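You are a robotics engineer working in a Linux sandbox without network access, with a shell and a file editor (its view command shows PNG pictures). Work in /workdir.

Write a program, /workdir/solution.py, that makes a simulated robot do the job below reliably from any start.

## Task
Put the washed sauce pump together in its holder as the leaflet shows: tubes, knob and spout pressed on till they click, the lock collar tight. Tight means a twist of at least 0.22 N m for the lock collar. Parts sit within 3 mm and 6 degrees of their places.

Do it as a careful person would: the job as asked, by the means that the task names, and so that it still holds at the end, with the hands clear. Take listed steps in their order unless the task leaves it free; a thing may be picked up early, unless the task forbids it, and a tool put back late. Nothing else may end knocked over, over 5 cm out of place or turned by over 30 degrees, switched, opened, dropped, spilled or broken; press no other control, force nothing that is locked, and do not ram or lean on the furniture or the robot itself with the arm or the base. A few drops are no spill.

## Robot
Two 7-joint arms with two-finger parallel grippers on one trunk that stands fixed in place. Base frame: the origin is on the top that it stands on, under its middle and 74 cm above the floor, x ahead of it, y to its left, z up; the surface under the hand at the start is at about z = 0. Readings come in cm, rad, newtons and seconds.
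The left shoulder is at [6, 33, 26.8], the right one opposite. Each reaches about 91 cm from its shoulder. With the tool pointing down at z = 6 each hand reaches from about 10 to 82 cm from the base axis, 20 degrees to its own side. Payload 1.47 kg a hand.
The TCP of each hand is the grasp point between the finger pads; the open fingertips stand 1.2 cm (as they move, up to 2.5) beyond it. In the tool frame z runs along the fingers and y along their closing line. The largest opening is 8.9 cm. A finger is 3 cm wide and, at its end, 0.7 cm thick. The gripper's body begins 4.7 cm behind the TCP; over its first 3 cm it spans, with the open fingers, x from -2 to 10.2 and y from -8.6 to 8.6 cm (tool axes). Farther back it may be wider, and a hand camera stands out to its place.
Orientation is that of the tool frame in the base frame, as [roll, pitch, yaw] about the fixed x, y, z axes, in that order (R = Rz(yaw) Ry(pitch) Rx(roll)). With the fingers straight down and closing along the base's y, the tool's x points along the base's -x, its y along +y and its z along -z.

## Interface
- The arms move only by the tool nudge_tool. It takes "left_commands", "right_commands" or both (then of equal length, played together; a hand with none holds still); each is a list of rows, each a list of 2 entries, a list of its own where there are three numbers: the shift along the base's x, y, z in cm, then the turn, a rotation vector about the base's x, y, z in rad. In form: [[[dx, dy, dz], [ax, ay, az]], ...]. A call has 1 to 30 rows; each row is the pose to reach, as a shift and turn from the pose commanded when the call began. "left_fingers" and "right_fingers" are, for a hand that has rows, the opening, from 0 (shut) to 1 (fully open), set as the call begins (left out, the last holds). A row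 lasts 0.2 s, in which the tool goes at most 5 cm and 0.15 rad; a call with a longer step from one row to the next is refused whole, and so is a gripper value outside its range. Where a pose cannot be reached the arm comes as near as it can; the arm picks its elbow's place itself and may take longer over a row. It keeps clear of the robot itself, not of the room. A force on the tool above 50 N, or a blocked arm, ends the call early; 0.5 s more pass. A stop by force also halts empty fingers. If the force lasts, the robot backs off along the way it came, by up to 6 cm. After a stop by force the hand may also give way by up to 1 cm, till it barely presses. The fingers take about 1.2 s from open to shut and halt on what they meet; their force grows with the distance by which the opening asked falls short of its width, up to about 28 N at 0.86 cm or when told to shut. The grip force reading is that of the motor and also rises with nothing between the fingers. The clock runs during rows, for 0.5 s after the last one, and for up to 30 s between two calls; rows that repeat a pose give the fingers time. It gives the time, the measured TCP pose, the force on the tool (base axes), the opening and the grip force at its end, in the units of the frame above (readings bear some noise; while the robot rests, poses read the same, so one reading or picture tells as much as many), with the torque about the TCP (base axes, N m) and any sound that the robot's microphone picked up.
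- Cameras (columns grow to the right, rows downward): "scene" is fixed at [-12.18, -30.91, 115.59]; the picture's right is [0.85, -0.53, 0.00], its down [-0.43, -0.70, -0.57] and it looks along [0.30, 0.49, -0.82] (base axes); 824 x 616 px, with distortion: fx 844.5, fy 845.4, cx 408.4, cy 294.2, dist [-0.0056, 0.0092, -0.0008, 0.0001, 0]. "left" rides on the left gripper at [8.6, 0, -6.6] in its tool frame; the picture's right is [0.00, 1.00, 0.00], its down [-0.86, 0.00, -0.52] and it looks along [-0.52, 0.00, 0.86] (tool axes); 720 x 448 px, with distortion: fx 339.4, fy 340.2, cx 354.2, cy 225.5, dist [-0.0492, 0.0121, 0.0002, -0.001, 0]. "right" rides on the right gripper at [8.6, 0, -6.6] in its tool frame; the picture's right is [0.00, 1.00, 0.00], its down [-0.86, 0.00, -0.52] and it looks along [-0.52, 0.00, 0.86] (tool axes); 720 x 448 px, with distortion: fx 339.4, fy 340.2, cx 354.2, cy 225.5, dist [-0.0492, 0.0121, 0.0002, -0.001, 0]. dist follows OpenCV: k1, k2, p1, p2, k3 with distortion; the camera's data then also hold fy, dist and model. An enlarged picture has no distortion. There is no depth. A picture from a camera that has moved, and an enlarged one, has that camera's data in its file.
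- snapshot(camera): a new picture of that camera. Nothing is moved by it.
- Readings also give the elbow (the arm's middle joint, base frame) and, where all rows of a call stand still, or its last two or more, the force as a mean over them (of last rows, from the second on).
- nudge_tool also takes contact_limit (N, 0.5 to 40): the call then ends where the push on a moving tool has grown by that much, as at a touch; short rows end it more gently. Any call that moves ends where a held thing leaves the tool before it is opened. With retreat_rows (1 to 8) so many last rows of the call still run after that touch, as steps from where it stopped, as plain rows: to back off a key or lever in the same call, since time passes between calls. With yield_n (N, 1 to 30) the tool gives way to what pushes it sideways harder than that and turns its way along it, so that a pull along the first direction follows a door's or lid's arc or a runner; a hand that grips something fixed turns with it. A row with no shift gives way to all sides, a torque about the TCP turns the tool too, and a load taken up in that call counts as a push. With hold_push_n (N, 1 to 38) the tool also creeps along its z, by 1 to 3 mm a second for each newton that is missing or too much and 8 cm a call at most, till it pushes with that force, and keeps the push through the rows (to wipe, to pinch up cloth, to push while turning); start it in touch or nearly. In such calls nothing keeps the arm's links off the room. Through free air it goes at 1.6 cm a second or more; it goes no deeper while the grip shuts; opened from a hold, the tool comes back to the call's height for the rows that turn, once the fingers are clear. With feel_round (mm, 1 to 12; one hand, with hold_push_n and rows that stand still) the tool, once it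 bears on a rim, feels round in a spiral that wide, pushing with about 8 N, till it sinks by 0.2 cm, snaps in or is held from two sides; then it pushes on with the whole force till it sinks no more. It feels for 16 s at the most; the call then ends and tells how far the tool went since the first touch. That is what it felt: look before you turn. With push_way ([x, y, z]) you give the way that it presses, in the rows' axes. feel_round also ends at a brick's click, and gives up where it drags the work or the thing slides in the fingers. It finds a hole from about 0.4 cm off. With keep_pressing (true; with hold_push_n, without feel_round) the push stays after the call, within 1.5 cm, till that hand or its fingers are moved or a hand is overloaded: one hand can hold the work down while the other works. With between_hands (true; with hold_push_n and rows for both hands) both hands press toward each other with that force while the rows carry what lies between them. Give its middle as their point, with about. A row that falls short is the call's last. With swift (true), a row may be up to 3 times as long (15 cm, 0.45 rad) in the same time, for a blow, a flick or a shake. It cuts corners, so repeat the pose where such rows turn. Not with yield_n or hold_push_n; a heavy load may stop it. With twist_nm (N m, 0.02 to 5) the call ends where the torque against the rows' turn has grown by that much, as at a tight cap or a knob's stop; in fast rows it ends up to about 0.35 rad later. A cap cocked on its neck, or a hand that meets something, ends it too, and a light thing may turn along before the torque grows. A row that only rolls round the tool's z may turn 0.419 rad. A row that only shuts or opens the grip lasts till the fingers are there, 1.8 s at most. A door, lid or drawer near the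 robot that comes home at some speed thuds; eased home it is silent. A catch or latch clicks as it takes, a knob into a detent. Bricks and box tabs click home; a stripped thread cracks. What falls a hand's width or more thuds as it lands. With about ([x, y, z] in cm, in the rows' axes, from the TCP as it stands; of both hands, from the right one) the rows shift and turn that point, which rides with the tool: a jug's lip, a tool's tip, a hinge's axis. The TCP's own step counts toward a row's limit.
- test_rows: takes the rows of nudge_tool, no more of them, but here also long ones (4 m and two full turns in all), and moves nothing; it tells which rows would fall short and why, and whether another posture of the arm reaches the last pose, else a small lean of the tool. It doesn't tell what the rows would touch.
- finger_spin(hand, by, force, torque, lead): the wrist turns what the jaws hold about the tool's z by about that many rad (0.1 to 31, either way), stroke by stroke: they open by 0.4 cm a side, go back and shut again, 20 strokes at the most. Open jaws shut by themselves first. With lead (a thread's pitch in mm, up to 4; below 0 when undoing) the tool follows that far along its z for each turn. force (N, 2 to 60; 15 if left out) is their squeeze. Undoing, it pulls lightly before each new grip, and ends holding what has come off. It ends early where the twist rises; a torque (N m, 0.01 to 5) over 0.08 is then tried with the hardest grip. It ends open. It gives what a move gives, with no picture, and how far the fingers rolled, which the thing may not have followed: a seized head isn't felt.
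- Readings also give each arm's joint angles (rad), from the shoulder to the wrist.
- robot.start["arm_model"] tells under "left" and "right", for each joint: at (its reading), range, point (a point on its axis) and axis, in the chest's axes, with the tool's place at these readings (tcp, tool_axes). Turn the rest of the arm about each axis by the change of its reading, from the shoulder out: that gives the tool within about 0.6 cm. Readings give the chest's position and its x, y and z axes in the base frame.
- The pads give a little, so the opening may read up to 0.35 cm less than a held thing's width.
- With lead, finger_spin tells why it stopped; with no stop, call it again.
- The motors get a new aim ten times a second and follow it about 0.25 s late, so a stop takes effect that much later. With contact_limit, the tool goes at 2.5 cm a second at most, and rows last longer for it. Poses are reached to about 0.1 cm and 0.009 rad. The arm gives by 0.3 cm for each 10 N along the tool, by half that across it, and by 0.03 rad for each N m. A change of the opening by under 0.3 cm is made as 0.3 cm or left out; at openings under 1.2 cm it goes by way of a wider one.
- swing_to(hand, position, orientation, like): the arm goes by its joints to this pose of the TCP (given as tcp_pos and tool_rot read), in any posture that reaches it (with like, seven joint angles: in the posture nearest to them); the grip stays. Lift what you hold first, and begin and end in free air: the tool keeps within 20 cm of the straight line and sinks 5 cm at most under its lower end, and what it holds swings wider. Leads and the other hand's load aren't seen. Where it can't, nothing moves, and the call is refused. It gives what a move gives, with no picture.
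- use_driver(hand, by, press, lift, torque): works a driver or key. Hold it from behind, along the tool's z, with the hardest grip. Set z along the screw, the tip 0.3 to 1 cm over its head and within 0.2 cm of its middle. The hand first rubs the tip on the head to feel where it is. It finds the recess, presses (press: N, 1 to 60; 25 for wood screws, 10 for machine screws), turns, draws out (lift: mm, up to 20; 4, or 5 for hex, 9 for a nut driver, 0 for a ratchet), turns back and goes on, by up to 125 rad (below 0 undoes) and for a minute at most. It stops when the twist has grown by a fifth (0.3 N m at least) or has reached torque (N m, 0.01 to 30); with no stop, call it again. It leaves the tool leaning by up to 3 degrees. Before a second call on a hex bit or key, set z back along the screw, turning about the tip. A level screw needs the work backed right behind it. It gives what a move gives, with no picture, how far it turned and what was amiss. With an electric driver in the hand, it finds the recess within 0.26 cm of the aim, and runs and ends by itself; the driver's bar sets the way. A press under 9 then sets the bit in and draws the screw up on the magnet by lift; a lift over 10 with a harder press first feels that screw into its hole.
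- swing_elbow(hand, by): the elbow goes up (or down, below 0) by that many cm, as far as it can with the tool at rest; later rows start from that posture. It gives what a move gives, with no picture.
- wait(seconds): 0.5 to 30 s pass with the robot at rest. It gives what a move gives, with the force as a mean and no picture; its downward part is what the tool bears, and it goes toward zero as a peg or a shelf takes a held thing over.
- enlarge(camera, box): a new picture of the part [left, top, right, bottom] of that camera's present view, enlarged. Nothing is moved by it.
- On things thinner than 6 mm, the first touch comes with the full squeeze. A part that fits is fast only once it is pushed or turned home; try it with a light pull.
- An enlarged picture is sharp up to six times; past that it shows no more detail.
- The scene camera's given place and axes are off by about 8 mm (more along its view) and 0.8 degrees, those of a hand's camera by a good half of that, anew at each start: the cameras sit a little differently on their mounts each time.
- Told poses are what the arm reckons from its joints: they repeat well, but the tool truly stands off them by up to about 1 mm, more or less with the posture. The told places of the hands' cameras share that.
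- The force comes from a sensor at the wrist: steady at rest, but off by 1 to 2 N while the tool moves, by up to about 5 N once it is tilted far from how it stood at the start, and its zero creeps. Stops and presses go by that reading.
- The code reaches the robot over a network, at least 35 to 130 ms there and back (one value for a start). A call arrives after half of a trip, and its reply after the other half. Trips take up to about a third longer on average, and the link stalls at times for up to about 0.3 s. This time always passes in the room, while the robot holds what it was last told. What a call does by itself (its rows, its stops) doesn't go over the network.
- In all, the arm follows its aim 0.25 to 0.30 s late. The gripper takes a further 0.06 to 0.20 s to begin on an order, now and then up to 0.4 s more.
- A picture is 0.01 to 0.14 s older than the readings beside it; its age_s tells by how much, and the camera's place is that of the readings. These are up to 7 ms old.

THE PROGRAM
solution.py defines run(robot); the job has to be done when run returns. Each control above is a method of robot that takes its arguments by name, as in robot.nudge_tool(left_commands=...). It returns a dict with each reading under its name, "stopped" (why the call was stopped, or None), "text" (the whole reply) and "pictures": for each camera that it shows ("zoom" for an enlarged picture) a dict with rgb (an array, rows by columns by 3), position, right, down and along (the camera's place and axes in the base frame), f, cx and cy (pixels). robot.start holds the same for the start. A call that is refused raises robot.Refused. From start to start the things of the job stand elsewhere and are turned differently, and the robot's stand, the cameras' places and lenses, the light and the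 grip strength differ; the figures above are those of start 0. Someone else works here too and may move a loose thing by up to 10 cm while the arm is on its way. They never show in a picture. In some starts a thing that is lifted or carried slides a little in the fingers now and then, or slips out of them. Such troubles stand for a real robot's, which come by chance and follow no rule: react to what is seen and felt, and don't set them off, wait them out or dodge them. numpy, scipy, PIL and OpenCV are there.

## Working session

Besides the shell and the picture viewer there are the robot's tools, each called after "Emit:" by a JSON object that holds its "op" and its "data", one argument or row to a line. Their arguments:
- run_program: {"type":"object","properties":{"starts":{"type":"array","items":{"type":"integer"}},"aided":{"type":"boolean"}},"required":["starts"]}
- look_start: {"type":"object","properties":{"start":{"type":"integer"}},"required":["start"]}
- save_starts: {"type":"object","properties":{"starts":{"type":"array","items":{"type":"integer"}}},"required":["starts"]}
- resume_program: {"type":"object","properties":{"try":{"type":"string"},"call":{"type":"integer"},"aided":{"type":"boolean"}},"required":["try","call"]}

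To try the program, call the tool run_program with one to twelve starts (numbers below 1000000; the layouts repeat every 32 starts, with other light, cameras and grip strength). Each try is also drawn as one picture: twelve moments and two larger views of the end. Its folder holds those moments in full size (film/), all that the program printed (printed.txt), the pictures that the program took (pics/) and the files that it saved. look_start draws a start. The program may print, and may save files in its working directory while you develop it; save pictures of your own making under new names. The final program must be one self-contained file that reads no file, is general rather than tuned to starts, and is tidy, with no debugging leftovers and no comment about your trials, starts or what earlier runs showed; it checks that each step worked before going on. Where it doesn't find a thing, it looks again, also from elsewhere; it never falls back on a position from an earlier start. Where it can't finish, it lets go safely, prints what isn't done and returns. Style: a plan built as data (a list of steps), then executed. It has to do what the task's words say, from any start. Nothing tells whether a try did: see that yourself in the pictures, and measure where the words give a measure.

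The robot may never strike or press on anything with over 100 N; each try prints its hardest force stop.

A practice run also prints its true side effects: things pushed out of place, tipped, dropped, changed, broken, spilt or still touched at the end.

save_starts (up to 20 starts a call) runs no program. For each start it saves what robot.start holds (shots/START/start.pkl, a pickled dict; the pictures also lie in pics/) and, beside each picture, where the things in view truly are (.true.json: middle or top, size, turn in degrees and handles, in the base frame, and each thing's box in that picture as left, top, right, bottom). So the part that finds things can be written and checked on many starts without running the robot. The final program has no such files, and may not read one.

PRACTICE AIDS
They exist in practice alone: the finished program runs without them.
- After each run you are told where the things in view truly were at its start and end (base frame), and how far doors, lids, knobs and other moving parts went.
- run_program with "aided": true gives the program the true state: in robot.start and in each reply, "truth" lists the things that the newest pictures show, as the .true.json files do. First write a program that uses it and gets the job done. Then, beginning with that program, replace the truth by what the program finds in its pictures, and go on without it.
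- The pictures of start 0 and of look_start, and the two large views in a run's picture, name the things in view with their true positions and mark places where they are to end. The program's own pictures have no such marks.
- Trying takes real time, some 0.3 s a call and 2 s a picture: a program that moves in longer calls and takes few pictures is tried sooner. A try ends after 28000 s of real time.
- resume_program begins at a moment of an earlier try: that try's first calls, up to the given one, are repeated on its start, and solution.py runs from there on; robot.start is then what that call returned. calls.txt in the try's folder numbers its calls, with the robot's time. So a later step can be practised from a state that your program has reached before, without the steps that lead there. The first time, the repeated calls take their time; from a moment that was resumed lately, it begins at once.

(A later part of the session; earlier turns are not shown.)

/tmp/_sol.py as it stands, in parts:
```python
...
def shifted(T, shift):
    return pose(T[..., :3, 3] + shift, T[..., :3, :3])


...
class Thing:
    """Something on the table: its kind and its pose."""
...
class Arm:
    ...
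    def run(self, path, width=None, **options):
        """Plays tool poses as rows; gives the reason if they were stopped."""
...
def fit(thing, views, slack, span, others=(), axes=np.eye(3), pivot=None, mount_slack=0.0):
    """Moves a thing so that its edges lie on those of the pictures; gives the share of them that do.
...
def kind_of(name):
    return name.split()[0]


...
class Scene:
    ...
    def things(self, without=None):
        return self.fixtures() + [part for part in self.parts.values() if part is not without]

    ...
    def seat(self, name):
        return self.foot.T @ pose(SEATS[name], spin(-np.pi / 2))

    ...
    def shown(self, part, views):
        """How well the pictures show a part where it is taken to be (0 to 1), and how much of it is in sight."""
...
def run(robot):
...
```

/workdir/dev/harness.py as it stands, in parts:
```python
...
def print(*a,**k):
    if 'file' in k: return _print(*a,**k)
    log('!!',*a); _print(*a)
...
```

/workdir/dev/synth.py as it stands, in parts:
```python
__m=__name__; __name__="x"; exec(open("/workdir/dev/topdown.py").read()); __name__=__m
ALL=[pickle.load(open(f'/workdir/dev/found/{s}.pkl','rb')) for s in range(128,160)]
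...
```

```bash
cd /workdir && ls runs | tail -8; d=$(ls -d runs/*_start161 | tail -1); grep -n "^==" $d/log.txt; awk '/^== press_on barrel/,/^== drop_in spring/' $d/log.txt | cut -c1-210
```

```text
017_start156
017_start157
017_start158
017_start159
018_start160
018_start161
018_start162
018_start163
1:== survey the table call 0 cpu 1
47:== lay_ready cover call 60 cpu 46
70:== lay_ready barrel call 79 cpu 47
96:== lay_ready plunger call 102 cpu 49
97:== lay_ready spring call 102 cpu 49
98:== lay_ready ball 1 call 102 cpu 49
123:== lay_ready ball 2 call 123 cpu 51
124:== lay_ready tube call 123 cpu 51
125:== lay_ready collar call 123 cpu 51
126:== lay_ready ring 1 call 123 cpu 52
150:== lay_ready ring 2 call 143 cpu 53
151:== lay_ready knob call 143 cpu 53
178:== lay_ready spout call 167 cpu 55
208:== drop_in ball 1 call 195 cpu 57
240:== drop_in ball 2 call 223 cpu 58
277:== press_on barrel call 257 cpu 60
321:== press_on tube call 296 cpu 61
364:== drop_in spring call 334 cpu 62
399:== slide_on plunger call 366 cpu 63
438:== slide_on cover call 402 cpu 65
500:== screw_on collar call 455 cpu 66
586:== slide_on ring 1 call 536 cpu 68
617:== slide_on ring 2 call 563 cpu 69
646:== press_on knob call 587 cpu 70
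694:== press_on spout call 631 cpu 72
== press_on barrel call 257 cpu 60
258 t361 nul 2  p 30.11 33.51 14.52 r -3.14 0.0 -1.574 F 0.5 0.4 -0.4 M -0.06 0.08 0.0 w 2.52  
259 t363 nul 1 fingers=0.63 p 30.11 33.52 14.5 r -3.14 0.0 -1.572 F 0.3 0.4 -0.4 M -0.06 0.05 0.01 w 5.6  
261 t367 nul 16  p 16.19 67.71 16.56 r 3.138 0.026 -0.003 F 0.1 0.5 -0.6 M -0.08 0.04 0.01 w 5.6  
  APPROACH barrel True open 5.6 tilt 2
263 enlarge camera=left box=[227, 119, 489, 281]
  fit barrel q 0.43 moved [-0.11 -0.03 -0.03] [-0.3 -1.3  0. ] at [15.84 67.67  4.55] lean 0.6 err [-0.06  0.07 -0.45] tilt 0
  fit barrel q 0.70 moved [ 0.07 -0.    0.  ] [-0. -0. -0.] at [15.91 67.67  4.95] lean 0.0 err [ 0.01  0.07 -0.05] tilt 0
  shown barrel 0.64 sight 0.62 views 1
264 t370 nul 2 limit=4 p 15.93 67.69 12.89 r 3.14 -0.002 0.003 F 0.3 0.8 -0.4 M -0.11 0.07 0.01 w 5.6  
265 t372 nul 7 limit=4 p 15.93 67.68 10.39 r 3.14 -0.002 0.002 F -0.2 0.8 -0.4 M -0.12 -0.02 0.01 w 5.6  
266 t373 nul 1 fingers=0.29 p 15.91 67.69 10.47 r 3.138 0.0 0.002 F -0.2 0.5 -0.5 M -0.13 -0.02 0.01 w 3.6  
268 enlarge camera=left box=[157, 149, 563, 402]
  fit barrel q 0.67 moved [ 0.03 -0.16 -0.01] [-0.1 -0.2  0. ] at [15.92 67.72  4.96] lean 0.5 err [ 0.02  0.02 -0.04] tilt 0
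269 t375 nul 1  p 15.89 67.62 12.97 r 3.14 0.0 0.002 F 0.2 0.6 -1.9 M -0.09 0.05 0.01 w 3.6  
271 t379 nul 15  p 30.05 40.1 17.61 r -3.138 0.002 -1.571 F 0.4 0.8 -1.9 M -0.13 0.07 0.01 w 3.6  
273 enlarge camera=left box=[123, 99, 607, 401]
  fit barrel q 0.72 moved [ 0.    0.06 -0.04] [ 0.7 -0.  -0.1] at [30.   40.32 12.03] lean 0.5 err [-0.1   0.12 -0.07] tilt 0
  fit foot q 0.67 moved [-0.   -0.03  0.  ] [-0.  -0.   0.2] at [29.94 36.59  2.25] lean 0.0 err [-0.06  0.09 -0.05] tilt 0
274 t381 nul 1  p 30.06 38.61 17.41 r 3.14 -0.009 -1.569 F 0.0 0.5 -1.7 M -0.08 0.03 0.01 w 3.6  
275 t382 nul 1  p 30.08 38.59 16.5 r 3.14 -0.01 -1.569 F 0.3 0.6 -1.7 M -0.1 0.05 0.0 w 3.6  
276 t382 nul 1  p 30.1 38.63 15.75 r 3.14 -0.01 -1.569 F 0.0 0.7 -1.6 M -0.11 0.01 0.02 w 3.6  
277 t383 nul 1  p 30.09 38.62 15.06 r 3.14 -0.01 -1.569 F 0.0 0.7 -1.4 M -0.11 0.01 0.01 w 3.6  
  LINEUP barrel (0, 0) held [29.91 38.59  4.54] aim [30.   38.61  4.54]
278 t385 nul 10 limit=3 p 30.15 38.64 14.36 r 3.14 -0.009 -1.569 F 0.0 0.6 -1.7 M -0.09 0.02 0.01 w 3.6 row 5: touch 
279 t386 nul 3  p 30.14 38.63 14.26 r 3.14 -0.009 -1.569 F 0.2 0.7 -1.7 M -0.12 0.05 0.01 w 3.6  
280 t387 nul 3  p 30.14 38.63 14.22 r 3.14 -0.01 -1.569 F 0.1 0.7 -0.8 M -0.13 0.09 0.01 w 3.6  
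281 t388 nul 3  p 30.14 38.63 14.14 r 3.14 -0.01 -1.569 F 0.0 0.6 0.8 M -0.11 0.1 0.01 w 3.6  
282 t390 nul 3  p 30.18 38.62 14.06 r 3.138 -0.01 -1.569 F -0.5 0.5 2.8 M -0.14 0.2 0.0 w 3.6  
  LOWER barrel True height 0.94
283 t391 nul 3  p 30.19 38.64 14.0 r 3.136 -0.01 -1.569 F -1.4 0.3 5.4 M -0.17 0.27 0.01 w 3.6  
284 t392 nul 3  p 30.2 38.62 13.95 r 3.138 -0.01 -1.569 F -1.6 0.4 8.1 M -0.16 0.35 0.01 w 3.6  
285 t393 nul 3  p 30.16 38.59 13.64 r 3.14 -0.009 -1.569 F -0.7 0.7 6.2 M -0.08 0.17 0.02 w 3.6  
286 t394 nul 3  p 30.18 38.6 13.59 r 3.138 -0.009 -1.569 F -1.9 0.4 10.5 M -0.11 0.31 0.0 w 3.6  
287 t395 nul 3  p 30.17 38.59 13.56 r 3.141 -0.007 -1.569 F -1.5 0.7 12.3 M -0.08 0.3 0.01 w 3.6  
288 t396 nul 3  p 30.2 38.69 13.51 r -3.14 -0.009 -1.569 F -1.6 0.0 15.6 M -0.13 0.33 -0.01 w 3.6  
289 t398 nul 3  p 30.22 38.66 13.47 r -3.14 -0.007 -1.569 F -2.0 0.9 17.9 M -0.08 0.36 0.01 w 3.6  
290 t399 nul 3  p 30.28 38.65 13.4 r 3.141 -0.007 -1.569 F -3.3 0.8 21.6 M -0.12 0.44 0.0 w 3.6  
291 t400 nul 3  p 30.04 38.65 13.04 r 3.141 -0.009 -1.569 F -1.7 -0.7 1.7 M -0.1 0.13 0.01 w 3.6 row 3: the force on the tool passed its limit at 50 N (the readings ar {'heard': 'snap'}
292 t401 nul 1  p 30.03 38.65 13.04 r -3.14 -0.009 -1.569 F 0.8 0.7 -2.3 M -0.08 0.09 0.01 w 3.6  
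293 t402 nul 1 fingers=0.54 p 30.09 38.66 13.05 r -3.138 -0.009 -1.569 F -0.1 0.5 -0.4 M -0.09 0.0 0.01 w 4.85  
294 t402 nul 1  p 30.0 38.64 16.49 r -3.136 -0.007 -1.569 F 0.4 1.1 -0.2 M -0.17 0.07 0.01 w 4.85  
296 enlarge camera=left box=[205, 133, 519, 328]
  fit barrel q 0.77 moved [ 0.06  0.06 -0.01] [-0.8  0.3 -0.1] at [29.94 38.68  7.54] lean 0.9 err [-0.06  0.08 -0.06] tilt 1
== press_on tube call 296 cpu 61
297 t405 nul 1 fingers=0.4 p 30.01 38.64 16.47 r -3.138 -0.008 -1.569 F 0.5 1.0 -0.4 M -0.16 0.09 0.0 w 3.52  
299 t408 nul 11  p 44.44 52.56 17.74 r -3.14 -0.003 -0.524 F 0.1 0.8 -0.3 M -0.12 0.02 -0.01 w 3.52  
  APPROACH tube True open 3.6 tilt 0
301 enlarge camera=left box=[220, 124, 497, 296]
  fit tube q 0.68 moved [-0.06  0.03  0.02] [ 0.5  1.  -0. ] at [44.42 52.55  6.82] lean 0.8 err [-0.08  0.05  0.02] tilt 0
  fit tube q 0.60 moved [-0.05  0.03  0.  ] [ 0.  0. -0.] at [44.37 52.57  6.8 ] lean 0.0 err [-0.13  0.07  0.  ] tilt 0
  shown tube 0.61 sight 0.63 views 1
302 t411 nul 2 limit=4 p 44.48 52.5 13.77 r -3.138 0.017 -0.525 F 0.1 0.8 -0.1 M -0.12 0.03 0.01 w 3.52  
303 t413 nul 7 limit=4 p 44.5 52.5 11.32 r -3.136 0.017 -0.525 F 0.0 0.8 -0.4 M -0.13 0.01 0.01 w 3.52  
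304 t415 nul 1 fingers=0.07 p 44.51 52.5 11.32 r -3.136 0.017 -0.525 F 0.1 0.8 -0.4 M -0.12 0.01 0.01 w 1.6  
306 enlarge camera=left box=[126, 155, 595, 447]
  fit tube q 0.61 moved [-0.05 -0.17  0.  ] [-0.1 -0.  -0. ] at [44.41 52.61  6.8 ] lean 0.7 err [-0.09  0.11  0.  ] tilt 0
307 t417 nul 1  p 44.45 52.49 13.74 r -3.138 0.017 -0.525 F 0.1 1.1 -1.0 M -0.16 0.01 0.01 w 1.6  
309 t421 nul 18  p 27.13 33.56 17.55 r -3.131 0.007 -1.569 F -0.1 1.0 -1.2 M -0.16 -0.01 0.01 w 1.6  
311 enlarge camera=left box=[94, 122, 616, 447]
  fit tube q 0.62 moved [-0.01 -0.01  0.02] [-0.2 -0.2  0.1] at [27.08 33.69 13.08] lean 0.5 err [-0.12  0.19 -0.02] tilt 1
  fit foot q 0.65 moved [-0.02 -0.04 -0.  ] [-0.   0.  -0.2] at [29.92 36.55  2.25] lean 0.0 err [-0.08  0.05 -0.05] tilt 0
312 t423 nul 1  p 30.16 33.54 17.35 r -3.136 0.007 -1.569 F 0.2 0.7 -1.3 M -0.11 0.05 0.01 w 1.6  
313 t424 nul 1  p 30.13 33.51 16.47 r -3.136 0.007 -1.569 F 0.0 1.0 -1.2 M -0.16 0.01 0.01 w 1.6  
314 t425 nul 1  p 30.09 33.62 15.68 r -3.136 0.007 -1.569 F 0.3 0.8 -1.0 M -0.13 0.05 0.01 w 1.6  
315 t425 nul 1  p 30.02 33.58 14.97 r -3.136 0.007 -1.569 F 0.2 0.4 -1.0 M -0.06 0.04 0.01 w 1.6  
  LINEUP tube (0, 0) held [29.91 33.57  4.49] aim [29.84 33.53  4.49]
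316 t427 nul 10 limit=3 p 30.05 33.57 14.43 r -3.136 0.007 -1.569 F 0.1 0.9 -1.3 M -0.13 0.03 0.0 w 1.6 row 4: touch 
317 t428 nul 3  p 30.05 33.58 14.29 r -3.136 0.007 -1.569 F 0.2 0.9 -0.9 M -0.14 0.04 0.01 w 1.6  
318 t429 nul 3  p 30.04 33.55 14.18 r -3.136 0.007 -1.569 F 0.3 0.7 -1.0 M -0.11 0.05 0.01 w 1.6  
319 t430 nul 3  p 30.04 33.56 14.04 r -3.136 0.007 -1.569 F 0.1 0.8 -0.9 M -0.13 0.02 0.01 w 1.6  
  LOWER tube True height 0.96
320 t431 nul 3  p 30.07 33.58 13.81 r -3.136 0.007 -1.569 F 0.1 0.6 -1.1 M -0.1 0.03 0.01 w 1.6  
321 t433 nul 3  p 30.07 33.57 13.65 r -3.136 0.007 -1.569 F 0.1 0.6 -1.1 M -0.1 0.03 0.02 w 1.6  
322 t434 nul 3  p 30.08 33.59 13.48 r -3.136 0.007 -1.569 F -0.2 0.6 -1.0 M -0.09 -0.01 0.01 w 1.6  
323 t435 nul 3  p 30.06 33.56 13.22 r -3.136 0.007 -1.569 F 0.4 0.7 -1.1 M -0.11 0.07 0.01 w 1.6  
324 t436 nul 3  p 30.08 33.59 13.2 r -3.138 0.007 -1.569 F -0.7 0.4 2.1 M -0.08 0.1 0.01 w 1.6  
325 t437 nul 3  p 30.11 33.64 13.21 r -3.136 0.005 -1.569 F -1.3 -0.3 6.2 M -0.19 0.14 0.01 w 1.6  
326 t438 nul 3  p 30.15 33.6 13.21 r -3.138 0.007 -1.569 F -2.6 0.6 10.3 M -0.13 0.23 0.0 w 1.6  
327 t440 nul 3  p 30.15 33.61 13.2 r -3.136 0.005 -1.569 F -2.8 0.1 13.8 M -0.12 0.27 0.0 w 1.6  
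328 t441 nul 3  p 30.16 33.6 13.19 r -3.135 0.007 -1.569 F -3.1 0.6 17.5 M -0.13 0.32 0.01 w 1.6  
329 t442 nul 3  p 30.1 33.56 13.06 r -3.133 0.005 -1.569 F -5.2 -4.0 20.3 M -0.14 0.32 -0.02 w 1.6  {'heard': 'snap'}
330 t443 nul 1  p 30.08 33.54 13.07 r -3.137 0.007 -1.569 F -0.5 -1.0 0.1 M -0.09 0.03 -0.01 w 1.6  
331 t444 nul 1 fingers=0.31 p 30.08 33.54 13.06 r -3.137 0.007 -1.569 F 0.1 0.7 -0.3 M -0.09 0.02 0.01 w 2.8  
332 t445 nul 2  p 30.12 33.61 18.64 r -3.133 0.007 -1.569 F 0.3 0.7 -0.4 M -0.11 0.06 0.01 w 2.8  
334 enlarge camera=left box=[214, 126, 511, 310]
  fit tube q 0.57 moved [0.06 0.06 0.08] [ 0.5  0.  -0.1] at [30.01 33.59  8.68] lean 0.5 err [-0.09  0.09  0.08] tilt 0
== drop_in spring call 334 cpu 62
```

View /workdir/start0/pics/000_scene.png

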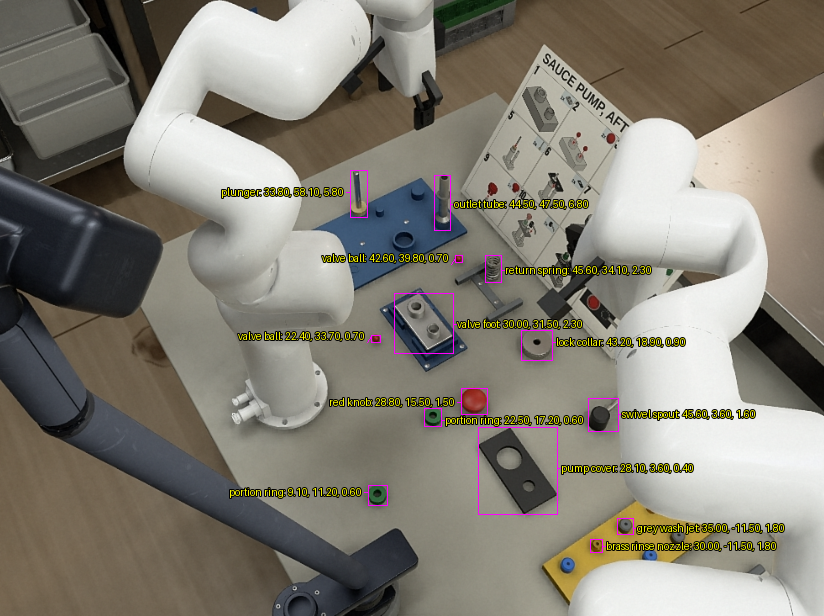

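```bash
cd /workdir && d=$(ls -d runs/*_start161 | tail -1); awk '/^== slide_on plunger/,/^== slide_on ring 1/' $d/log.txt | grep -v enlarge | sed 's/ nul / /; s/  */ /g' | cut -c1-170
```

```text
== slide_on plunger call 366 cpu 63
367 t487 1 fingers=0.34 p 30.15 38.72 18.58 r -3.138 -0.005 -1.574 F -0.1 0.6 -0.3 M -0.09 0.0 0.0 w 3.0 
368 test left left hand would fall short: row 13, 14, 15, 16, 17, 18, 19, 20 (row 13: joint 2, 7 at its end (1 is at the shoulder); short by 0.4 cm and 1.309 rad; another
370 t489 6 p 34.24 39.68 29.99 r -3.14 0.003 -1.574 F 0.0 1.1 -0.1 M -0.16 0.01 0.01 w 3.0 
371 t494 swl 0 p 16.88 59.9 30.03 r 3.14 0.002 2.882 F 0.1 0.7 -0.5 M -0.1 0.03 0.0 w 3.0 
373 t495 6 p 16.09 57.96 16.21 r 3.14 0.002 2.88 F -0.1 0.6 -0.4 M -0.09 0.0 0.01 w 3.0 
 APPROACH plunger True open 3.0 tilt 0
 fit plunger q 0.74 moved [ 0.14 0.06 -0.11] [-0.1 0.2 0. ] at [16.27 58. 4.89] lean 0.3 err [ 0.07 0.1 -0.11] tilt 0
 fit plunger q 0.73 moved [-0.05 0.01 0. ] [-0. -0. 0.] at [16.22 58.02 5. ] lean 0.0 err [0.02 0.12 0. ] tilt 0
 shown plunger 0.58 sight 0.83 views 1
376 t499 2 limit=4 p 16.2 58.03 12.22 r 3.14 0.002 2.88 F 0.2 0.7 -0.4 M -0.1 0.04 0.02 w 3.0 
377 t501 7 limit=4 p 16.22 58.02 9.65 r -3.141 0.002 2.88 F 0.2 0.6 -0.4 M -0.09 0.05 0.01 w 3.0 
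378 t502 1 fingers=0.0 p 16.21 58.02 9.64 r -3.141 0.002 2.88 F 0.0 0.5 -0.2 M -0.08 0.03 0.01 w 1.0 
 fit plunger q 0.68 moved [ 0.05 0.13 -0. ] [-0.2 0.2 0.2] at [16.27 58.17 4.99] lean 0.3 err [ 0.07 0.17 -0.01] tilt 0
381 t504 1 p 16.18 58.03 12.19 r -3.141 0.002 2.88 F -0.3 0.8 -1.3 M -0.11 -0.03 -0.01 w 1.0 
382 test left left hand would fall short: row 13, 14, 15, 16, 17, 20 (row 13: joint 2, 7 at its end (1 is at the shoulder); short by 0.5 cm and 0.96 rad; another posture 
384 t507 10 p 16.97 59.88 37.19 r -3.141 0.002 2.88 F 0.2 0.7 -0.9 M -0.11 0.03 0.0 w 1.0 
385 t512 swl 0 p 34.3 39.45 37.12 r 3.142 0.0 -1.572 F 0.3 1.0 -0.6 M -0.15 0.06 0.0 w 1.0 
387 t514 6 p 30.04 38.49 25.11 r 3.14 0.002 -1.571 F -0.2 0.6 -0.6 M -0.07 -0.02 0.01 w 1.0 
 fit plunger q 0.76 moved [-0.01 0.01 -0.01] [-0. -0. 0.] at [29.98 38.68 20.48] lean 0.3 err [-0.12 0.18 -0.02] tilt 0
 fit barrel q 0.70 moved [-0.02 -0.03 0. ] [-0. 0.1 0. ] at [29.98 38.75 7.55] lean 0.3 err [-0.12 0.15 -0.05] tilt 1
390 t516 1 p 30.21 38.71 24.92 r 3.14 0.002 -1.571 F 0.2 0.6 -0.5 M -0.09 0.03 0.01 w 1.0 
391 t516 1 p 30.13 38.66 24.04 r 3.14 0.002 -1.571 F -0.1 0.6 -0.6 M -0.09 0.02 0.0 w 1.0 
392 t517 1 p 30.16 38.76 23.25 r 3.14 0.0 -1.571 F 0.1 0.6 -0.4 M -0.09 0.04 0.01 w 1.0 
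393 t518 1 p 30.19 38.7 22.61 r 3.14 0.002 -1.571 F -0.2 0.6 -0.6 M -0.09 -0.02 0.0 w 1.0 
 LINEUP plunger (0, 0) held [30.05 38.72 12.96] aim [29.97 38.82 12.96]
394 t520 20 limit=3 p 30.2 38.76 21.88 r 3.14 0.0 -1.571 F 0.0 0.2 -0.5 M -0.1 0.02 0.01 w 1.0 row 5: touch 
395 t521 3 p 30.18 38.76 21.74 r 3.14 0.0 -1.571 F -0.2 0.8 -0.6 M -0.16 0.01 0.01 w 1.0 
396 t522 3 p 30.2 38.73 21.64 r 3.14 0.0 -1.571 F 0.0 0.5 -0.6 M -0.13 0.03 0.01 w 1.0 
397 t523 3 p 30.17 38.73 21.49 r 3.14 0.0 -1.571 F -0.1 0.7 -0.4 M -0.13 0.02 0.01 w 1.0 
398 t527 15 limit=3 p 30.11 38.73 18.24 r 3.136 0.009 -1.571 F 0.1 0.4 0.2 M -0.05 0.04 0.01 w 1.0 row 15: touch 
 LOWER plunger True height -0.01
399 t528 1 fingers=0.25 p 30.11 38.73 18.23 r 3.136 0.009 -1.571 F 0.1 0.5 -0.3 M -0.07 0.03 0.01 w 2.2 
400 t529 2 p 30.06 38.79 22.63 r 3.138 0.009 -1.571 F 0.2 0.8 -0.2 M -0.1 0.05 0.01 w 2.2 
 fit plunger q 0.75 moved [0.04 0.05 0.26] [-0.1 0.1 -0. ] at [29.96 38.59 13.86] lean 0.1 err [-0.04 -0.11 0.26] tilt 0
== slide_on cover call 402 cpu 65
403 t532 1 fingers=0.83 p 30.06 38.79 22.6 r 3.136 0.009 -1.571 F 0.3 0.6 -0.4 M -0.08 0.06 0.01 w 7.35 
405 t534 5 p 34.15 39.7 29.98 r -3.142 0.002 -1.571 F 0.1 0.7 -0.2 M -0.09 0.03 0.0 w 7.35 
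406 t538 swl 0 p 41.94 15.37 29.96 r -3.138 -0.003 1.044 F -0.1 1.0 -0.2 M -0.14 0.01 0.01 w 7.35 
408 t541 10 p 41.96 15.31 8.8 r -3.138 -0.003 1.044 F 0.4 0.7 0.0 M -0.11 0.08 0.01 w 7.35 
 APPROACH cover True open 7.4 tilt 0
 fit cover q 0.92 moved [ 0.03 -0.11 0.01] [ 0. -0. 0.] at [40.93 13.51 0.41] lean 0.1 err [-0.07 0.01 0.01] tilt 0
 fit cover q 0.92 moved [-0. -0. 0.] [ 0. -0. -0.] at [40.93 13.51 0.4 ] lean 0.0 err [-0.07 0.01 0. ] tilt 0
 shown cover 0.87 sight 0.65 views 1
411 t544 2 limit=4 p 41.95 15.24 4.88 r -3.138 -0.003 1.042 F 0.3 0.9 -0.4 M -0.12 0.06 0.0 w 7.35 
412 t546 7 limit=4 p 41.91 15.2 2.29 r -3.138 -0.003 1.042 F -0.1 0.7 -0.5 M -0.09 0.0 0.01 w 7.35 
413 t548 1 fingers=0.52 p 41.95 15.22 2.36 r 3.14 0.0 1.042 F -0.2 0.7 0.5 M -0.04 -0.05 0.01 w 5.6 
 fit cover q 0.88 moved [ 0.13 -0.1 -0.01] [0. 0. 0.1] at [40.93 13.54 0.42] lean 0.1 err [0.03 0.04 0.02] tilt 0
416 t550 1 p 41.87 15.27 4.89 r -3.142 0.0 1.042 F 0.1 0.6 -0.8 M -0.08 0.03 0.0 w 5.6 
418 t555 23 p 30.04 39.55 23.91 r 3.138 0.005 -1.57 F 0.1 0.8 -0.7 M -0.12 0.04 0.01 w 5.6 
 fit cover q 0.87 moved [ 0. 0.02 -0.02] [ 0.1 -0. -0. ] at [29.99 41.73 21.91] lean 0.5 err [-0.11 0.13 -0.09] tilt 0
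 fit tube q 0.54 moved [-0.02 -0.04 -0. ] [-0. 0. -0.] at [29.94 33.49 8.6 ] lean 0.0 err [-0.16 -0.01 -0. ] tilt 0
 fit barrel q 0.66 moved [0.01 0.02 0. ] [-0. 0.1 0. ] at [29.99 38.77 7.55] lean 0.3 err [-0.11 0.17 -0.05] tilt 1
421 t557 2 p 30.06 34.41 23.75 r 3.14 -0.002 -1.569 F -0.2 1.0 -0.9 M -0.15 -0.01 0.01 w 5.6 
422 t558 1 p 30.1 34.46 22.89 r -3.142 -0.004 -1.569 F 0.1 1.1 -0.4 M -0.16 0.03 0.01 w 5.6 
423 t559 1 p 30.11 34.44 22.04 r -3.142 -0.004 -1.569 F 0.1 0.6 -0.7 M -0.09 0.03 0.01 w 5.6 
424 t560 1 p 30.1 34.55 21.4 r -3.142 -0.004 -1.569 F 0.3 0.7 -0.5 M -0.1 0.06 0.01 w 5.6 
 LINEUP cover (0, 0) held [29.94 36.57 19. ] aim [29.93 36.46 19. ]
425 t564 30 limit=3 p 30.21 34.73 16.96 r -3.142 -0.004 -1.569 F -0.1 0.8 0.0 M -0.12 0.04 0.01 w 5.6 row 20: touch 
426 t565 3 p 30.19 34.72 16.96 r -3.142 -0.004 -1.569 F -0.2 0.9 2.7 M -0.16 0.03 0.01 w 5.6 
427 t566 3 p 30.21 34.72 16.96 r 3.142 -0.005 -1.569 F -1.2 0.9 4.9 M -0.2 0.05 -0.01 w 5.6 
428 t568 3 p 30.19 34.74 16.95 r -3.138 -0.009 -1.569 F 0.5 -0.2 6.1 M -0.29 0.04 0.02 w 5.6 
429 t569 3 p 30.21 34.73 16.95 r -3.138 -0.009 -1.569 F -0.8 1.4 8.7 M -0.29 0.07 -0.01 w 5.6 
430 t570 3 p 30.23 34.76 16.94 r -3.138 -0.012 -1.569 F -2.0 -0.5 12.7 M -0.44 0.12 -0.03 w 5.6 
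 LOWER cover False height 4.03
431 t572 5 p 29.97 39.6 23.97 r 3.138 0.002 -1.578 F 0.2 0.7 -0.3 M -0.1 0.04 0.0 w 5.6 
 fit cover q 0.87 moved [-0. 0.01 -0. ] [ 0. -0. 0.] at [29.92 41.7 21.95] lean 0.4 err [-0.08 0.2 -0.05] tilt 0
 fit tube q 0.54 moved [-0. -0.01 -0. ] [-0. 0. -0.] at [29.93 33.48 8.6 ] lean 0.0 err [-0.17 -0.02 -0. ] tilt 0
 fit barrel q 0.66 moved [ 0. -0.02 0. ] [-0.1 0. 0. ] at [29.99 38.75 7.55] lean 0.4 err [-0.11 0.15 -0.05] tilt 1
434 t574 2 p 30.01 34.43 23.76 r 3.138 0.0 -1.576 F 0.1 0.9 -0.7 M -0.15 0.04 0.0 w 5.6 
435 t575 1 p 30.02 34.43 22.91 r 3.138 0.0 -1.576 F -0.2 0.7 -0.2 M -0.1 -0.02 0.01 w 5.6 
436 t575 1 p 30.06 34.41 22.07 r 3.14 0.0 -1.576 F 0.3 0.9 -0.3 M -0.14 0.07 0.01 w 5.6 
437 t576 1 p 30.03 34.49 21.46 r 3.14 0.0 -1.576 F 0.1 0.9 -0.6 M -0.13 0.02 0.01 w 5.6 
 LINEUP cover (0, 0) held [29.88 36.53 19.07] aim [30.03 36.48 19.07]
438 t581 30 limit=3 p 30.22 34.66 16.88 r 3.138 0.0 -1.576 F 0.0 0.1 0.2 M -0.15 0.04 0.01 w 5.6 row 21: touch 
439 t582 3 p 30.21 34.68 16.87 r 3.14 -0.003 -1.576 F 0.0 -2.2 1.8 M -0.24 0.01 0.01 w 5.6 
440 t583 3 p 30.23 34.65 16.85 r 3.138 -0.003 -1.576 F -1.8 -0.5 4.2 M -0.23 0.07 -0.02 w 5.6 
441 t584 3 p 30.13 34.61 16.49 r 3.138 0.0 -1.576 F 0.1 -0.1 -0.9 M -0.16 0.06 0.0 w 5.6 
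442 t586 17 limit=3 p 30.17 34.6 16.13 r 3.138 0.0 -1.576 F -0.7 0.6 -1.0 M -0.11 0.05 0.0 w 5.6 row 4: touch 
443 t587 3 p 30.17 34.6 16.13 r 3.138 0.0 -1.576 F -0.9 0.8 -1.0 M -0.12 0.04 -0.01 w 5.6 
444 t588 3 p 30.15 34.63 15.99 r 3.14 -0.004 -1.576 F 0.3 -2.0 0.5 M -0.17 0.05 0.01 w 5.6 
445 t589 3 p 30.15 34.61 15.91 r 3.14 0.0 -1.576 F 0.3 0.0 -0.2 M -0.1 0.05 0.02 w 5.6 
446 t590 3 p 30.16 34.62 15.77 r 3.14 0.0 -1.576 F 0.3 0.5 -0.4 M -0.1 0.06 0.02 w 5.6 
447 t592 14 limit=3 p 30.17 34.61 14.81 r -3.136 -0.003 -1.569 F -1.3 0.9 -0.3 M -0.03 0.13 -0.01 w 5.6 row 6: touch 
448 t593 3 p 30.16 34.61 14.77 r -3.136 -0.003 -1.569 F -1.5 0.7 2.0 M -0.01 0.16 0.0 w 5.6 
449 t594 3 p 30.16 34.58 14.76 r -3.136 0.0 -1.569 F -2.1 3.0 2.8 M 0.04 0.16 -0.02 w 5.6 
450 t596 3 p 30.08 34.59 14.49 r -3.134 -0.005 -1.569 F 0.6 0.8 -0.1 M -0.1 0.1 0.01 w 5.6 
451 t598 9 limit=3 p 30.1 34.47 12.87 r 3.136 0.0 -1.576 F -0.2 0.7 0.2 M -0.06 0.04 0.01 w 5.6 row 9: touch 
 LOWER cover True height -0.02
452 t599 1 fingers=0.76 p 30.1 34.46 12.87 r 3.136 0.0 -1.576 F 0.1 0.5 -0.3 M -0.07 0.03 0.01 w 6.85 
453 t600 3 p 30.06 34.44 22.59 r 3.138 0.0 -1.578 F 0.1 0.7 -0.4 M -0.09 0.03 0.0 w 6.85 
 fit cover q 0.84 moved [0.06 0.02 0.02] [-0.1 0.1 -0.3] at [29.98 36.57 10.92] lean 0.2 err [-0.12 0.07 0.02] tilt 0
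== screw_on collar call 455 cpu 66
457 t608 28 p 32.58 3.93 9.29 r -3.14 -0.005 1.574 F -0.2 0.7 -0.4 M -0.09 -0.02 0.0 w 6.85 
 APPROACH collar True open 6.7 tilt 0
 fit collar q 0.81 moved [0.12 0.04 0.03] [0.3 0. 0.7] at [32.79 4.03 0.88] lean 0.3 err [-0.01 0.03 -0.02] tilt 0
 fit collar q 0.80 moved [-0. -0.02 0. ] [-0. 0. -0.3] at [32.79 4. 0.85] lean 0.0 err [-0.01 0. -0.05] tilt 0
 shown collar 0.72 sight 0.58 views 1
460 t612 2 limit=4 p 32.74 4.02 5.32 r -3.14 -0.004 1.583 F 0.7 0.7 -0.4 M -0.12 0.12 0.0 w 6.85 
461 t614 7 limit=4 p 32.73 3.99 2.85 r -3.14 -0.004 1.583 F 0.5 1.0 0.0 M -0.16 0.09 0.01 w 6.85 
462 t615 1 fingers=0.42 p 32.74 4.0 2.85 r -3.14 -0.004 1.583 F 0.5 1.0 -0.1 M -0.15 0.1 0.01 w 4.6 
 fit collar q 0.78 moved [ 0.16 -0.05 0.01] [ 0. 0. -0.1] at [32.79 4.01 0.87] lean 0.1 err [ 0.09 0.01 -0.03] tilt 0
465 t617 1 p 32.7 4.02 5.36 r -3.14 -0.004 1.583 F 0.0 0.5 -1.2 M -0.08 0.03 0.0 w 4.6 
466 test left left hand would fall short: row 15, 16 (row 15: joint 2, 7 at its end (1 is at the shoulder); short by 1.3 cm and 0.0 rad; another posture of the arm reache
468 t620 10 p 32.74 4.01 30.42 r -3.14 -0.004 1.583 F 0.6 0.5 -0.6 M -0.08 0.1 0.01 w 4.6 
469 t625 swl 0 p 34.25 39.43 30.38 r -3.142 0.002 -1.572 F 0.6 1.0 -0.6 M -0.15 0.11 0.01 w 4.6 
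471 t627 5 p 30.08 38.52 24.41 r -3.14 -0.005 -1.573 F 0.5 0.7 -0.8 M -0.11 0.09 0.0 w 4.6 
 fit collar q 0.66 moved [-0. -0.03 0.02] [-0.5 -0. 0. ] at [30.04 38.69 22.43] lean 0.6 err [-0.06 0.09 0.03] tilt 0
 fit plunger q 0.63 moved [0.07 0.1 0. ] [-0.6 0.1 -0. ] at [30. 38.65 13.6 ] lean 0.6 err [-0.1 0.05 0. ] tilt 0
 fit barrel q 0.53 moved [ 0.03 -0.17 0. ] [-0. 0. -0.] at [30.02 38.57 7.55] lean 0.4 err [-0.08 0.07 -0.05] tilt 0
474 t629 1 p 30.16 38.66 24.23 r 3.14 0.004 -1.573 F -0.1 0.8 -0.7 M -0.13 0.0 0.0 w 4.6 
475 t630 1 p 30.15 38.66 23.36 r 3.14 0.004 -1.573 F 0.4 0.6 -0.9 M -0.09 0.07 0.01 w 4.6 
476 t630 1 p 30.15 38.64 22.48 r 3.14 0.004 -1.573 F 0.1 0.8 -0.6 M -0.13 0.03 0.01 w 4.6 
477 t631 1 p 30.16 38.64 21.84 r 3.14 0.004 -1.573 F 0.2 0.9 -0.7 M -0.14 0.05 0.01 w 4.6 
 LINEUP collar (0, 0) held [30. 38.68 19.02] aim [30.03 38.71 19.02]
478 t638 30 limit=3 p 30.17 38.6 15.18 r 3.14 0.002 -1.573 F -0.3 0.4 -0.3 M -0.13 0.07 0.0 w 4.6 row 29: touch 
479 t639 3 p 30.18 38.6 15.18 r 3.14 0.004 -1.573 F -0.2 0.5 0.1 M -0.12 0.04 0.01 w 4.6 
480 t640 3 p 30.16 38.56 15.01 r 3.14 0.004 -1.573 F 0.2 0.5 -0.6 M -0.09 0.06 0.01 w 4.6 
481 t641 3 p 30.16 38.58 14.9 r 3.14 0.004 -1.573 F 0.2 0.5 -0.8 M -0.08 0.06 0.0 w 4.6 
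 LOWER collar True height 0.68
482 t642 3 p 30.15 38.48 14.76 r 3.138 0.004 -1.573 F -1.0 1.8 -0.5 M -0.09 0.09 0.02 w 4.6 
483 t643 3 p 30.15 38.48 14.76 r 3.138 0.004 -1.573 F -1.2 0.6 2.5 M -0.1 0.13 0.02 w 4.6 
484 t646 10 nm=0.2 p 30.12 38.48 14.72 r -3.142 0.007 -2.475 F -0.2 1.2 2.9 M -0.1 0.06 0.04 w 4.6 
485 t647 1 fingers=0.62 p 30.13 38.47 14.62 r -3.142 0.007 -2.475 F 0.4 1.0 -0.1 M -0.15 0.08 0.01 w 5.53 
486 t650 14 p 30.06 38.61 14.4 r 3.14 0.007 -0.672 F 0.1 1.0 -0.1 M -0.15 0.03 0.0 w 5.53 
487 t652 1 fingers=0.42 p 30.07 38.61 14.42 r -3.142 0.007 -0.672 F 0.2 1.1 0.4 M -0.15 0.03 0.02 w 4.67 
488 t656 20 nm=0.2 p 30.14 38.6 14.34 r -3.136 0.003 -2.47 F 0.9 0.5 3.1 M -0.12 0.11 0.04 w 4.67 
489 t657 1 fingers=0.62 p 30.04 38.52 14.23 r 3.138 0.007 -2.47 F 0.0 0.7 0.0 M -0.1 0.02 0.0 w 5.53 
490 t660 14 p 30.1 38.57 14.32 r -3.14 0.005 -0.672 F 0.3 1.0 0.2 M -0.14 0.06 0.01 w 5.53 
491 t662 1 fingers=0.42 p 30.09 38.56 14.33 r 3.141 0.005 -0.67 F -0.7 0.0 0.4 M -0.16 0.05 0.02 w 4.55 
492 t666 20 nm=0.2 p 30.12 38.55 14.27 r -3.136 0.005 -2.473 F -0.9 0.3 2.2 M -0.21 0.06 0.04 w 4.55 
493 t667 1 fingers=0.62 p 30.07 38.64 14.28 r -3.136 0.005 -2.473 F 0.2 1.1 -0.3 M -0.17 0.05 0.01 w 5.47 
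494 t671 14 p 30.09 38.61 14.33 r -3.14 0.007 -0.67 F 0.3 0.5 0.0 M -0.08 0.05 0.01 w 5.47 
495 t672 1 fingers=0.42 p 30.09 38.6 14.34 r 3.141 0.007 -0.669 F -0.5 -0.2 0.5 M -0.11 0.09 0.02 w 4.67 
496 t676 20 nm=0.2 p 30.09 38.55 14.27 r -3.136 0.005 -2.47 F 0.5 1.2 -0.1 M -0.1 0.06 0.04 w 4.67 
497 t678 1 fingers=0.62 p 30.09 38.55 14.26 r -3.137 0.005 -2.472 F 0.5 0.6 -0.1 M -0.09 0.08 0.01 w 5.53 
498 t681 14 p 30.1 38.56 14.38 r 3.141 0.004 -0.669 F 0.3 0.6 -0.3 M -0.09 0.05 0.01 w 5.53 
499 t682 1 fingers=0.42 p 30.09 38.55 14.38 r 3.141 0.004 -0.669 F -0.4 -0.1 -0.1 M -0.09 0.1 0.02 w 4.6 
500 t687 20 nm=0.2 p 30.12 38.56 14.31 r -3.138 0.002 -2.473 F -1.4 1.1 2.6 M -0.09 0.12 0.03 w 4.6 
501 t688 1 fingers=0.62 p 30.12 38.57 14.18 r -3.138 0.002 -2.473 F 0.1 0.8 -0.2 M -0.11 0.03 0.0 w 5.55 
502 t691 14 p 30.12 38.6 14.38 r -3.14 0.003 -0.67 F 0.3 0.7 -0.4 M -0.11 0.05 0.0 w 5.55 
503 t692 1 fingers=0.42 p 30.03 38.55 14.4 r -3.14 0.001 -0.669 F 0.8 0.9 0.1 M -0.11 0.05 0.02 w 4.67 
504 t697 20 nm=0.2 p 30.09 38.57 14.36 r -3.138 0.004 -2.466 F 2.4 1.8 2.0 M -0.17 0.04 0.01 w 4.67 
505 t698 1 fingers=0.62 p 30.08 38.56 14.24 r -3.138 0.004 -2.466 F 0.4 0.7 0.0 M -0.1 0.07 0.0 w 5.53 
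506 t701 14 p 30.1 38.57 14.4 r -3.141 0.005 -0.668 F 0.1 0.7 -0.1 M -0.11 0.04 0.0 w 5.53 
507 t703 1 fingers=0.42 p 30.1 38.56 14.43 r -3.141 0.005 -0.668 F -0.2 0.1 0.6 M -0.13 0.05 0.03 w 4.65 
508 t707 20 nm=0.2 p 30.13 38.57 14.37 r -3.138 0.004 -2.466 F -0.8 -0.1 3.1 M -0.11 0.08 0.04 w 4.65 
509 t708 1 fingers=0.62 p 30.09 38.59 14.22 r -3.138 0.004 -2.466 F 0.3 0.5 -0.3 M -0.07 0.04 0.01 w 5.47 
510 t712 14 p 30.09 38.56 14.34 r -3.141 0.005 -0.668 F 0.0 1.0 0.0 M -0.14 0.01 0.0 w 5.47 
511 t713 1 fingers=0.42 p 30.09 38.56 14.35 r -3.141 0.005 -0.668 F 0.0 0.9 0.4 M -0.15 0.0 0.02 w 4.65 
512 t718 20 nm=0.2 p 30.1 38.57 14.29 r -3.138 0.005 -2.466 F 0.2 0.3 -0.2 M -0.08 0.05 0.0 w 4.65 
513 t719 1 fingers=0.62 p 30.1 38.57 14.29 r -3.138 0.005 -2.466 F 0.2 0.6 -0.3 M -0.08 0.04 0.01 w 5.47 
514 t722 14 p 30.09 38.57 14.32 r 3.141 0.005 -0.67 F 0.2 0.9 -0.3 M -0.14 0.03 0.01 w 5.47 
515 t723 1 fingers=0.42 p 30.09 38.57 14.33 r 3.141 0.005 -0.67 F -0.2 0.7 0.1 M -0.16 0.04 0.03 w 4.67 
516 t728 20 nm=0.2 p 30.11 38.59 14.26 r -3.136 0.004 -2.473 F 0.0 0.5 -0.1 M -0.11 0.01 0.02 w 4.67 
517 t729 1 fingers=0.62 p 30.03 38.56 14.24 r -3.136 0.004 -2.473 F 0.1 0.8 0.2 M -0.12 0.03 0.0 w 5.53 
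518 t732 14 p 30.1 38.61 14.41 r -3.14 0.005 -0.669 F 0.3 0.8 -0.2 M -0.12 0.05 0.01 w 5.53 
519 t734 1 fingers=0.42 p 30.11 38.58 14.29 r -3.14 0.005 -0.669 F 0.0 0.5 -0.1 M -0.13 0.07 0.02 w 4.55 
520 t738 20 nm=0.2 p 30.12 38.57 14.23 r -3.138 0.005 -2.466 F 0.5 0.3 -0.1 M -0.07 0.06 0.0 w 4.55 
521 t740 1 fingers=0.62 p 30.12 38.57 14.23 r -3.138 0.005 -2.466 F 0.3 0.7 -0.2 M -0.09 0.06 0.0 w 5.53 
522 t743 14 p 30.08 38.56 14.32 r 3.14 0.005 -0.668 F 0.3 0.8 -0.3 M -0.13 0.06 0.01 w 5.53 
523 t744 1 fingers=0.42 p 30.07 38.56 14.32 r 3.14 0.005 -0.668 F 0.2 0.9 0.0 M -0.14 0.05 0.03 w 4.67 
524 t749 20 nm=0.2 p 30.12 38.6 14.28 r -3.14 0.004 -2.463 F 0.3 0.4 -0.1 M -0.09 0.06 0.15 w 4.67 
525 t750 1 fingers=0.62 p 30.08 38.58 14.28 r -3.14 0.004 -2.471 F 0.4 0.6 -0.1 M -0.1 0.06 0.01 w 5.53 
526 t753 14 p 30.1 38.56 14.34 r 3.141 0.005 -0.67 F 0.5 0.4 0.0 M -0.07 0.08 0.01 w 5.53 
527 t754 1 fingers=0.42 p 30.11 38.56 14.35 r 3.141 0.005 -0.67 F 0.5 0.2 0.3 M -0.08 0.1 0.03 w 4.55 
528 t756 20 nm=0.2 p 30.12 38.52 14.35 r 3.14 0.007 -0.735 F -0.1 1.1 -0.1 M -0.16 -0.01 -0.18 w 4.53 row 3: the torque grew by the amount asked 
529 t757 3 p 30.12 38.52 14.35 r 3.14 0.007 -0.732 F -0.2 1.1 -0.3 M -0.16 -0.01 0.01 w 4.53 
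530 t758 3 p 30.12 38.52 14.35 r 3.14 0.007 -0.743 F 0.2 1.2 -0.4 M -0.17 0.01 0.23 w 4.53 
531 t759 3 p 30.14 38.52 14.36 r 3.138 0.009 -0.749 F 1.1 1.1 -0.4 M -0.24 0.03 0.37 w 4.53 
532 t760 3 p 30.15 38.51 14.36 r 3.137 0.009 -0.761 F 1.9 0.6 -0.1 M -0.19 0.1 0.54 w 4.53 
533 t761 1 fingers=0.62 p 30.11 38.51 14.32 r 3.141 0.007 -0.775 F 0.0 1.0 -0.1 M -0.15 0.01 0.01 w 5.47 
534 t762 3 p 30.05 38.51 22.68 r -3.14 0.005 -0.775 F 0.4 0.7 -0.7 M -0.1 0.07 0.01 w 5.47 
 fit collar q 0.78 moved [ 0.11 0.07 -0.12] [ 0. 0.1 -0.3] at [30.04 38.62 12.13] lean 0.1 err [-0.06 0.02 -0.07] tilt 1
== slide_on ring 1 call 536 cpu 68
```

```bash
cd /workdir && cat > /tmp/chk.py <<'EOF'
import sys,re,subprocess,importlib.util
sys.path.insert(0,'/workdir/dev')
import numpy as np, rec
subprocess.run('cat /workdir/src/[a-z]_*.py > /tmp/S.py',shell=True)
sys.path.insert(0,'/tmp'); import S
np.set_printoptions(precision=2,suppress=True,linewidth=200)
for st in sys.argv[1:]:
    R=rec.Run(st,S)
    last={}
    for n,s in R.states.items():
        if s['step'] and s['step'].split()[0] in('drop_in','press_on','slide_on','screw_on') and s['load'] is None:
            name=s['step'].split(' ',1)[1]
            if name in s['built']: last[name]=n
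    names=list(S.SEATS)
    for name,n in last.items():
        B,view,truth=R.at(n); sc=B.scene
        def test(nm,dz=0):
            own=sc.parts.get(nm) if nm in sc.built else None
            keep=dict(sc.parts)
            sc.parts.pop(nm,None)
            th=S.Thing(S.kind_of(nm),S.shifted(sc.seat(nm),dz*S.UP))
            q=S.fit(th,[view],[0.15,0.15,0.05,0.01,0.01,0.03],0.2,sc.things())
            sco,sight=sc.shown(th,[view]); sc.parts=keep
            return f'{sco:.2f}/{q:.2f}/{sight:.2f}'
        k=names.index(name)
        print(st,f'{name:8s}',n,'here',test(name),' up.4',test(name,0.4),' up.8',test(name,0.8),' dn.4',test(name,-0.4),' dn.8',test(name,-0.8),' next',names[min(k+1,11)],test(names[min(k+1,11)]))
EOF
python /tmp/chk.py 160 161
```

```text
160 ball 1   520 here 0.72/0.68/0.50  up.4 0.55/0.53/1.00  up.8 0.59/0.59/1.00  dn.4 0.74/0.70/0.50  dn.8 0.11/0.17/0.39  next ball 2 0.00/0.00/0.00
160 ball 2   548 here 0.77/0.73/0.54  up.4 0.61/0.58/1.00  up.8 0.64/0.61/1.00  dn.4 0.70/0.71/0.57  dn.8 0.09/0.24/0.43  next barrel 0.10/0.21/0.04
160 barrel   583 here 0.70/0.76/0.61  up.4 0.55/0.58/0.61  up.8 0.38/0.38/0.61  dn.4 0.51/0.56/0.55  dn.8 0.42/0.46/0.54  next tube 0.18/0.24/0.25
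160 tube     623 here 0.60/0.64/0.64  up.4 0.52/0.56/0.65  up.8 0.39/0.41/0.64  dn.4 0.60/0.64/0.58  dn.8 0.37/0.41/0.57  next spring 0.00/0.00/0.00
160 spring   656 here 0.31/0.58/0.08  up.4 0.33/0.56/0.11  up.8 0.20/0.34/0.12  dn.4 0.24/0.43/0.05  dn.8 0.17/0.29/0.03  next plunger 0.10/0.19/0.15
160 plunger  691 here 0.54/0.77/0.59  up.4 0.51/0.72/0.57  up.8 0.35/0.50/0.61  dn.4 0.35/0.50/0.55  dn.8 0.37/0.49/0.52  next cover 0.13/0.23/0.24
160 cover    756 here 0.79/0.87/0.44  up.4 0.48/0.58/0.44  up.8 0.45/0.53/0.43  dn.4 0.38/0.44/0.41  dn.8 0.33/0.38/0.41  next collar 0.21/0.24/0.49
160 collar   858 here 0.63/0.73/0.50  up.4 0.33/0.39/0.49  up.8 0.27/0.34/0.50  dn.4 0.63/0.70/0.37  dn.8 0.36/0.42/0.35  next ring 1 0.08/0.13/0.59
160 ring 1   882 here 0.63/0.70/0.58  up.4 0.44/0.44/0.59  up.8 0.15/0.20/0.59  dn.4 0.70/0.79/0.38  dn.8 0.10/0.15/0.41  next ring 2 0.16/0.26/0.58
160 ring 2   906 here 0.63/0.72/0.59  up.4 0.49/0.52/0.58  up.8 0.11/0.15/0.56  dn.4 0.73/0.76/0.45  dn.8 0.38/0.39/0.50  next knob 0.09/0.17/0.29
160 knob     950 here 0.68/0.84/0.51  up.4 0.36/0.44/0.51  up.8 0.13/0.20/0.52  dn.4 0.53/0.60/0.51  dn.8 0.33/0.42/0.50  next spout 0.00/0.00/0.00
160 spout    998 here 0.68/0.75/0.70  up.4 0.53/0.58/0.70  up.8 0.37/0.46/0.70  dn.4 0.67/0.75/0.70  dn.8 0.46/0.51/0.70  next spout 0.68/0.75/0.70
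161 ball 1   223 here 0.65/0.69/0.50  up.4 0.60/0.58/1.00  up.8 0.55/0.54/1.00  dn.4 0.36/0.32/0.50  dn.8 0.22/0.31/0.39  next ball 2 0.00/0.00/0.00
161 ball 2   257 here 0.63/0.64/0.50  up.4 0.59/0.60/1.00  up.8 0.50/0.54/1.00  dn.4 0.63/0.70/0.50  dn.8 0.14/0.18/0.36  next barrel 0.15/0.26/0.05
161 barrel   296 here 0.72/0.77/0.62  up.4 0.57/0.60/0.61  up.8 0.41/0.41/0.61  dn.4 0.50/0.53/0.55  dn.8 0.40/0.46/0.55  next tube 0.15/0.20/0.26
161 tube     334 here 0.54/0.60/0.64  up.4 0.52/0.55/0.64  up.8 0.40/0.42/0.63  dn.4 0.52/0.57/0.58  dn.8 0.29/0.32/0.57  next spring 0.00/0.00/0.00
161 spring   366 here 0.28/0.53/0.08  up.4 0.34/0.62/0.08  up.8 0.24/0.43/0.11  dn.4 0.15/0.27/0.02  dn.8 0.00/0.00/0.00  next plunger 0.10/0.19/0.14
161 plunger  402 here 0.55/0.76/0.59  up.4 0.51/0.74/0.58  up.8 0.30/0.45/0.61  dn.4 0.33/0.47/0.54  dn.8 0.34/0.49/0.52  next cover 0.15/0.24/0.24
161 cover    455 here 0.74/0.85/0.45  up.4 0.48/0.54/0.46  up.8 0.36/0.38/0.45  dn.4 0.56/0.56/0.42  dn.8 0.33/0.40/0.41  next collar 0.24/0.25/0.50
161 collar   536 here 0.71/0.78/0.50  up.4 0.30/0.35/0.50  up.8 0.29/0.36/0.50  dn.4 0.61/0.65/0.37  dn.8 0.34/0.38/0.35  next ring 1 0.08/0.11/0.61
161 ring 1   563 here 0.60/0.70/0.61  up.4 0.46/0.47/0.60  up.8 0.36/0.41/0.59  dn.4 0.67/0.79/0.41  dn.8 0.27/0.32/0.42  next ring 2 0.24/0.32/0.59
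161 ring 2   587 here 0.66/0.73/0.59  up.4 0.52/0.55/0.59  up.8 0.39/0.47/0.61  dn.4 0.69/0.74/0.43  dn.8 0.40/0.43/0.55  next knob 0.08/0.16/0.33
161 knob     631 here 0.70/0.86/0.51  up.4 0.41/0.50/0.51  up.8 0.15/0.20/0.51  dn.4 0.26/0.33/0.50  dn.8 0.33/0.43/0.50  next spout 0.00/0.00/0.00
161 spout    674 here 0.67/0.76/0.70  up.4 0.56/0.62/0.70  up.8 0.39/0.47/0.70  dn.4 0.61/0.67/0.70  dn.8 0.37/0.41/0.70  next spout 0.67/0.76/0.70
```

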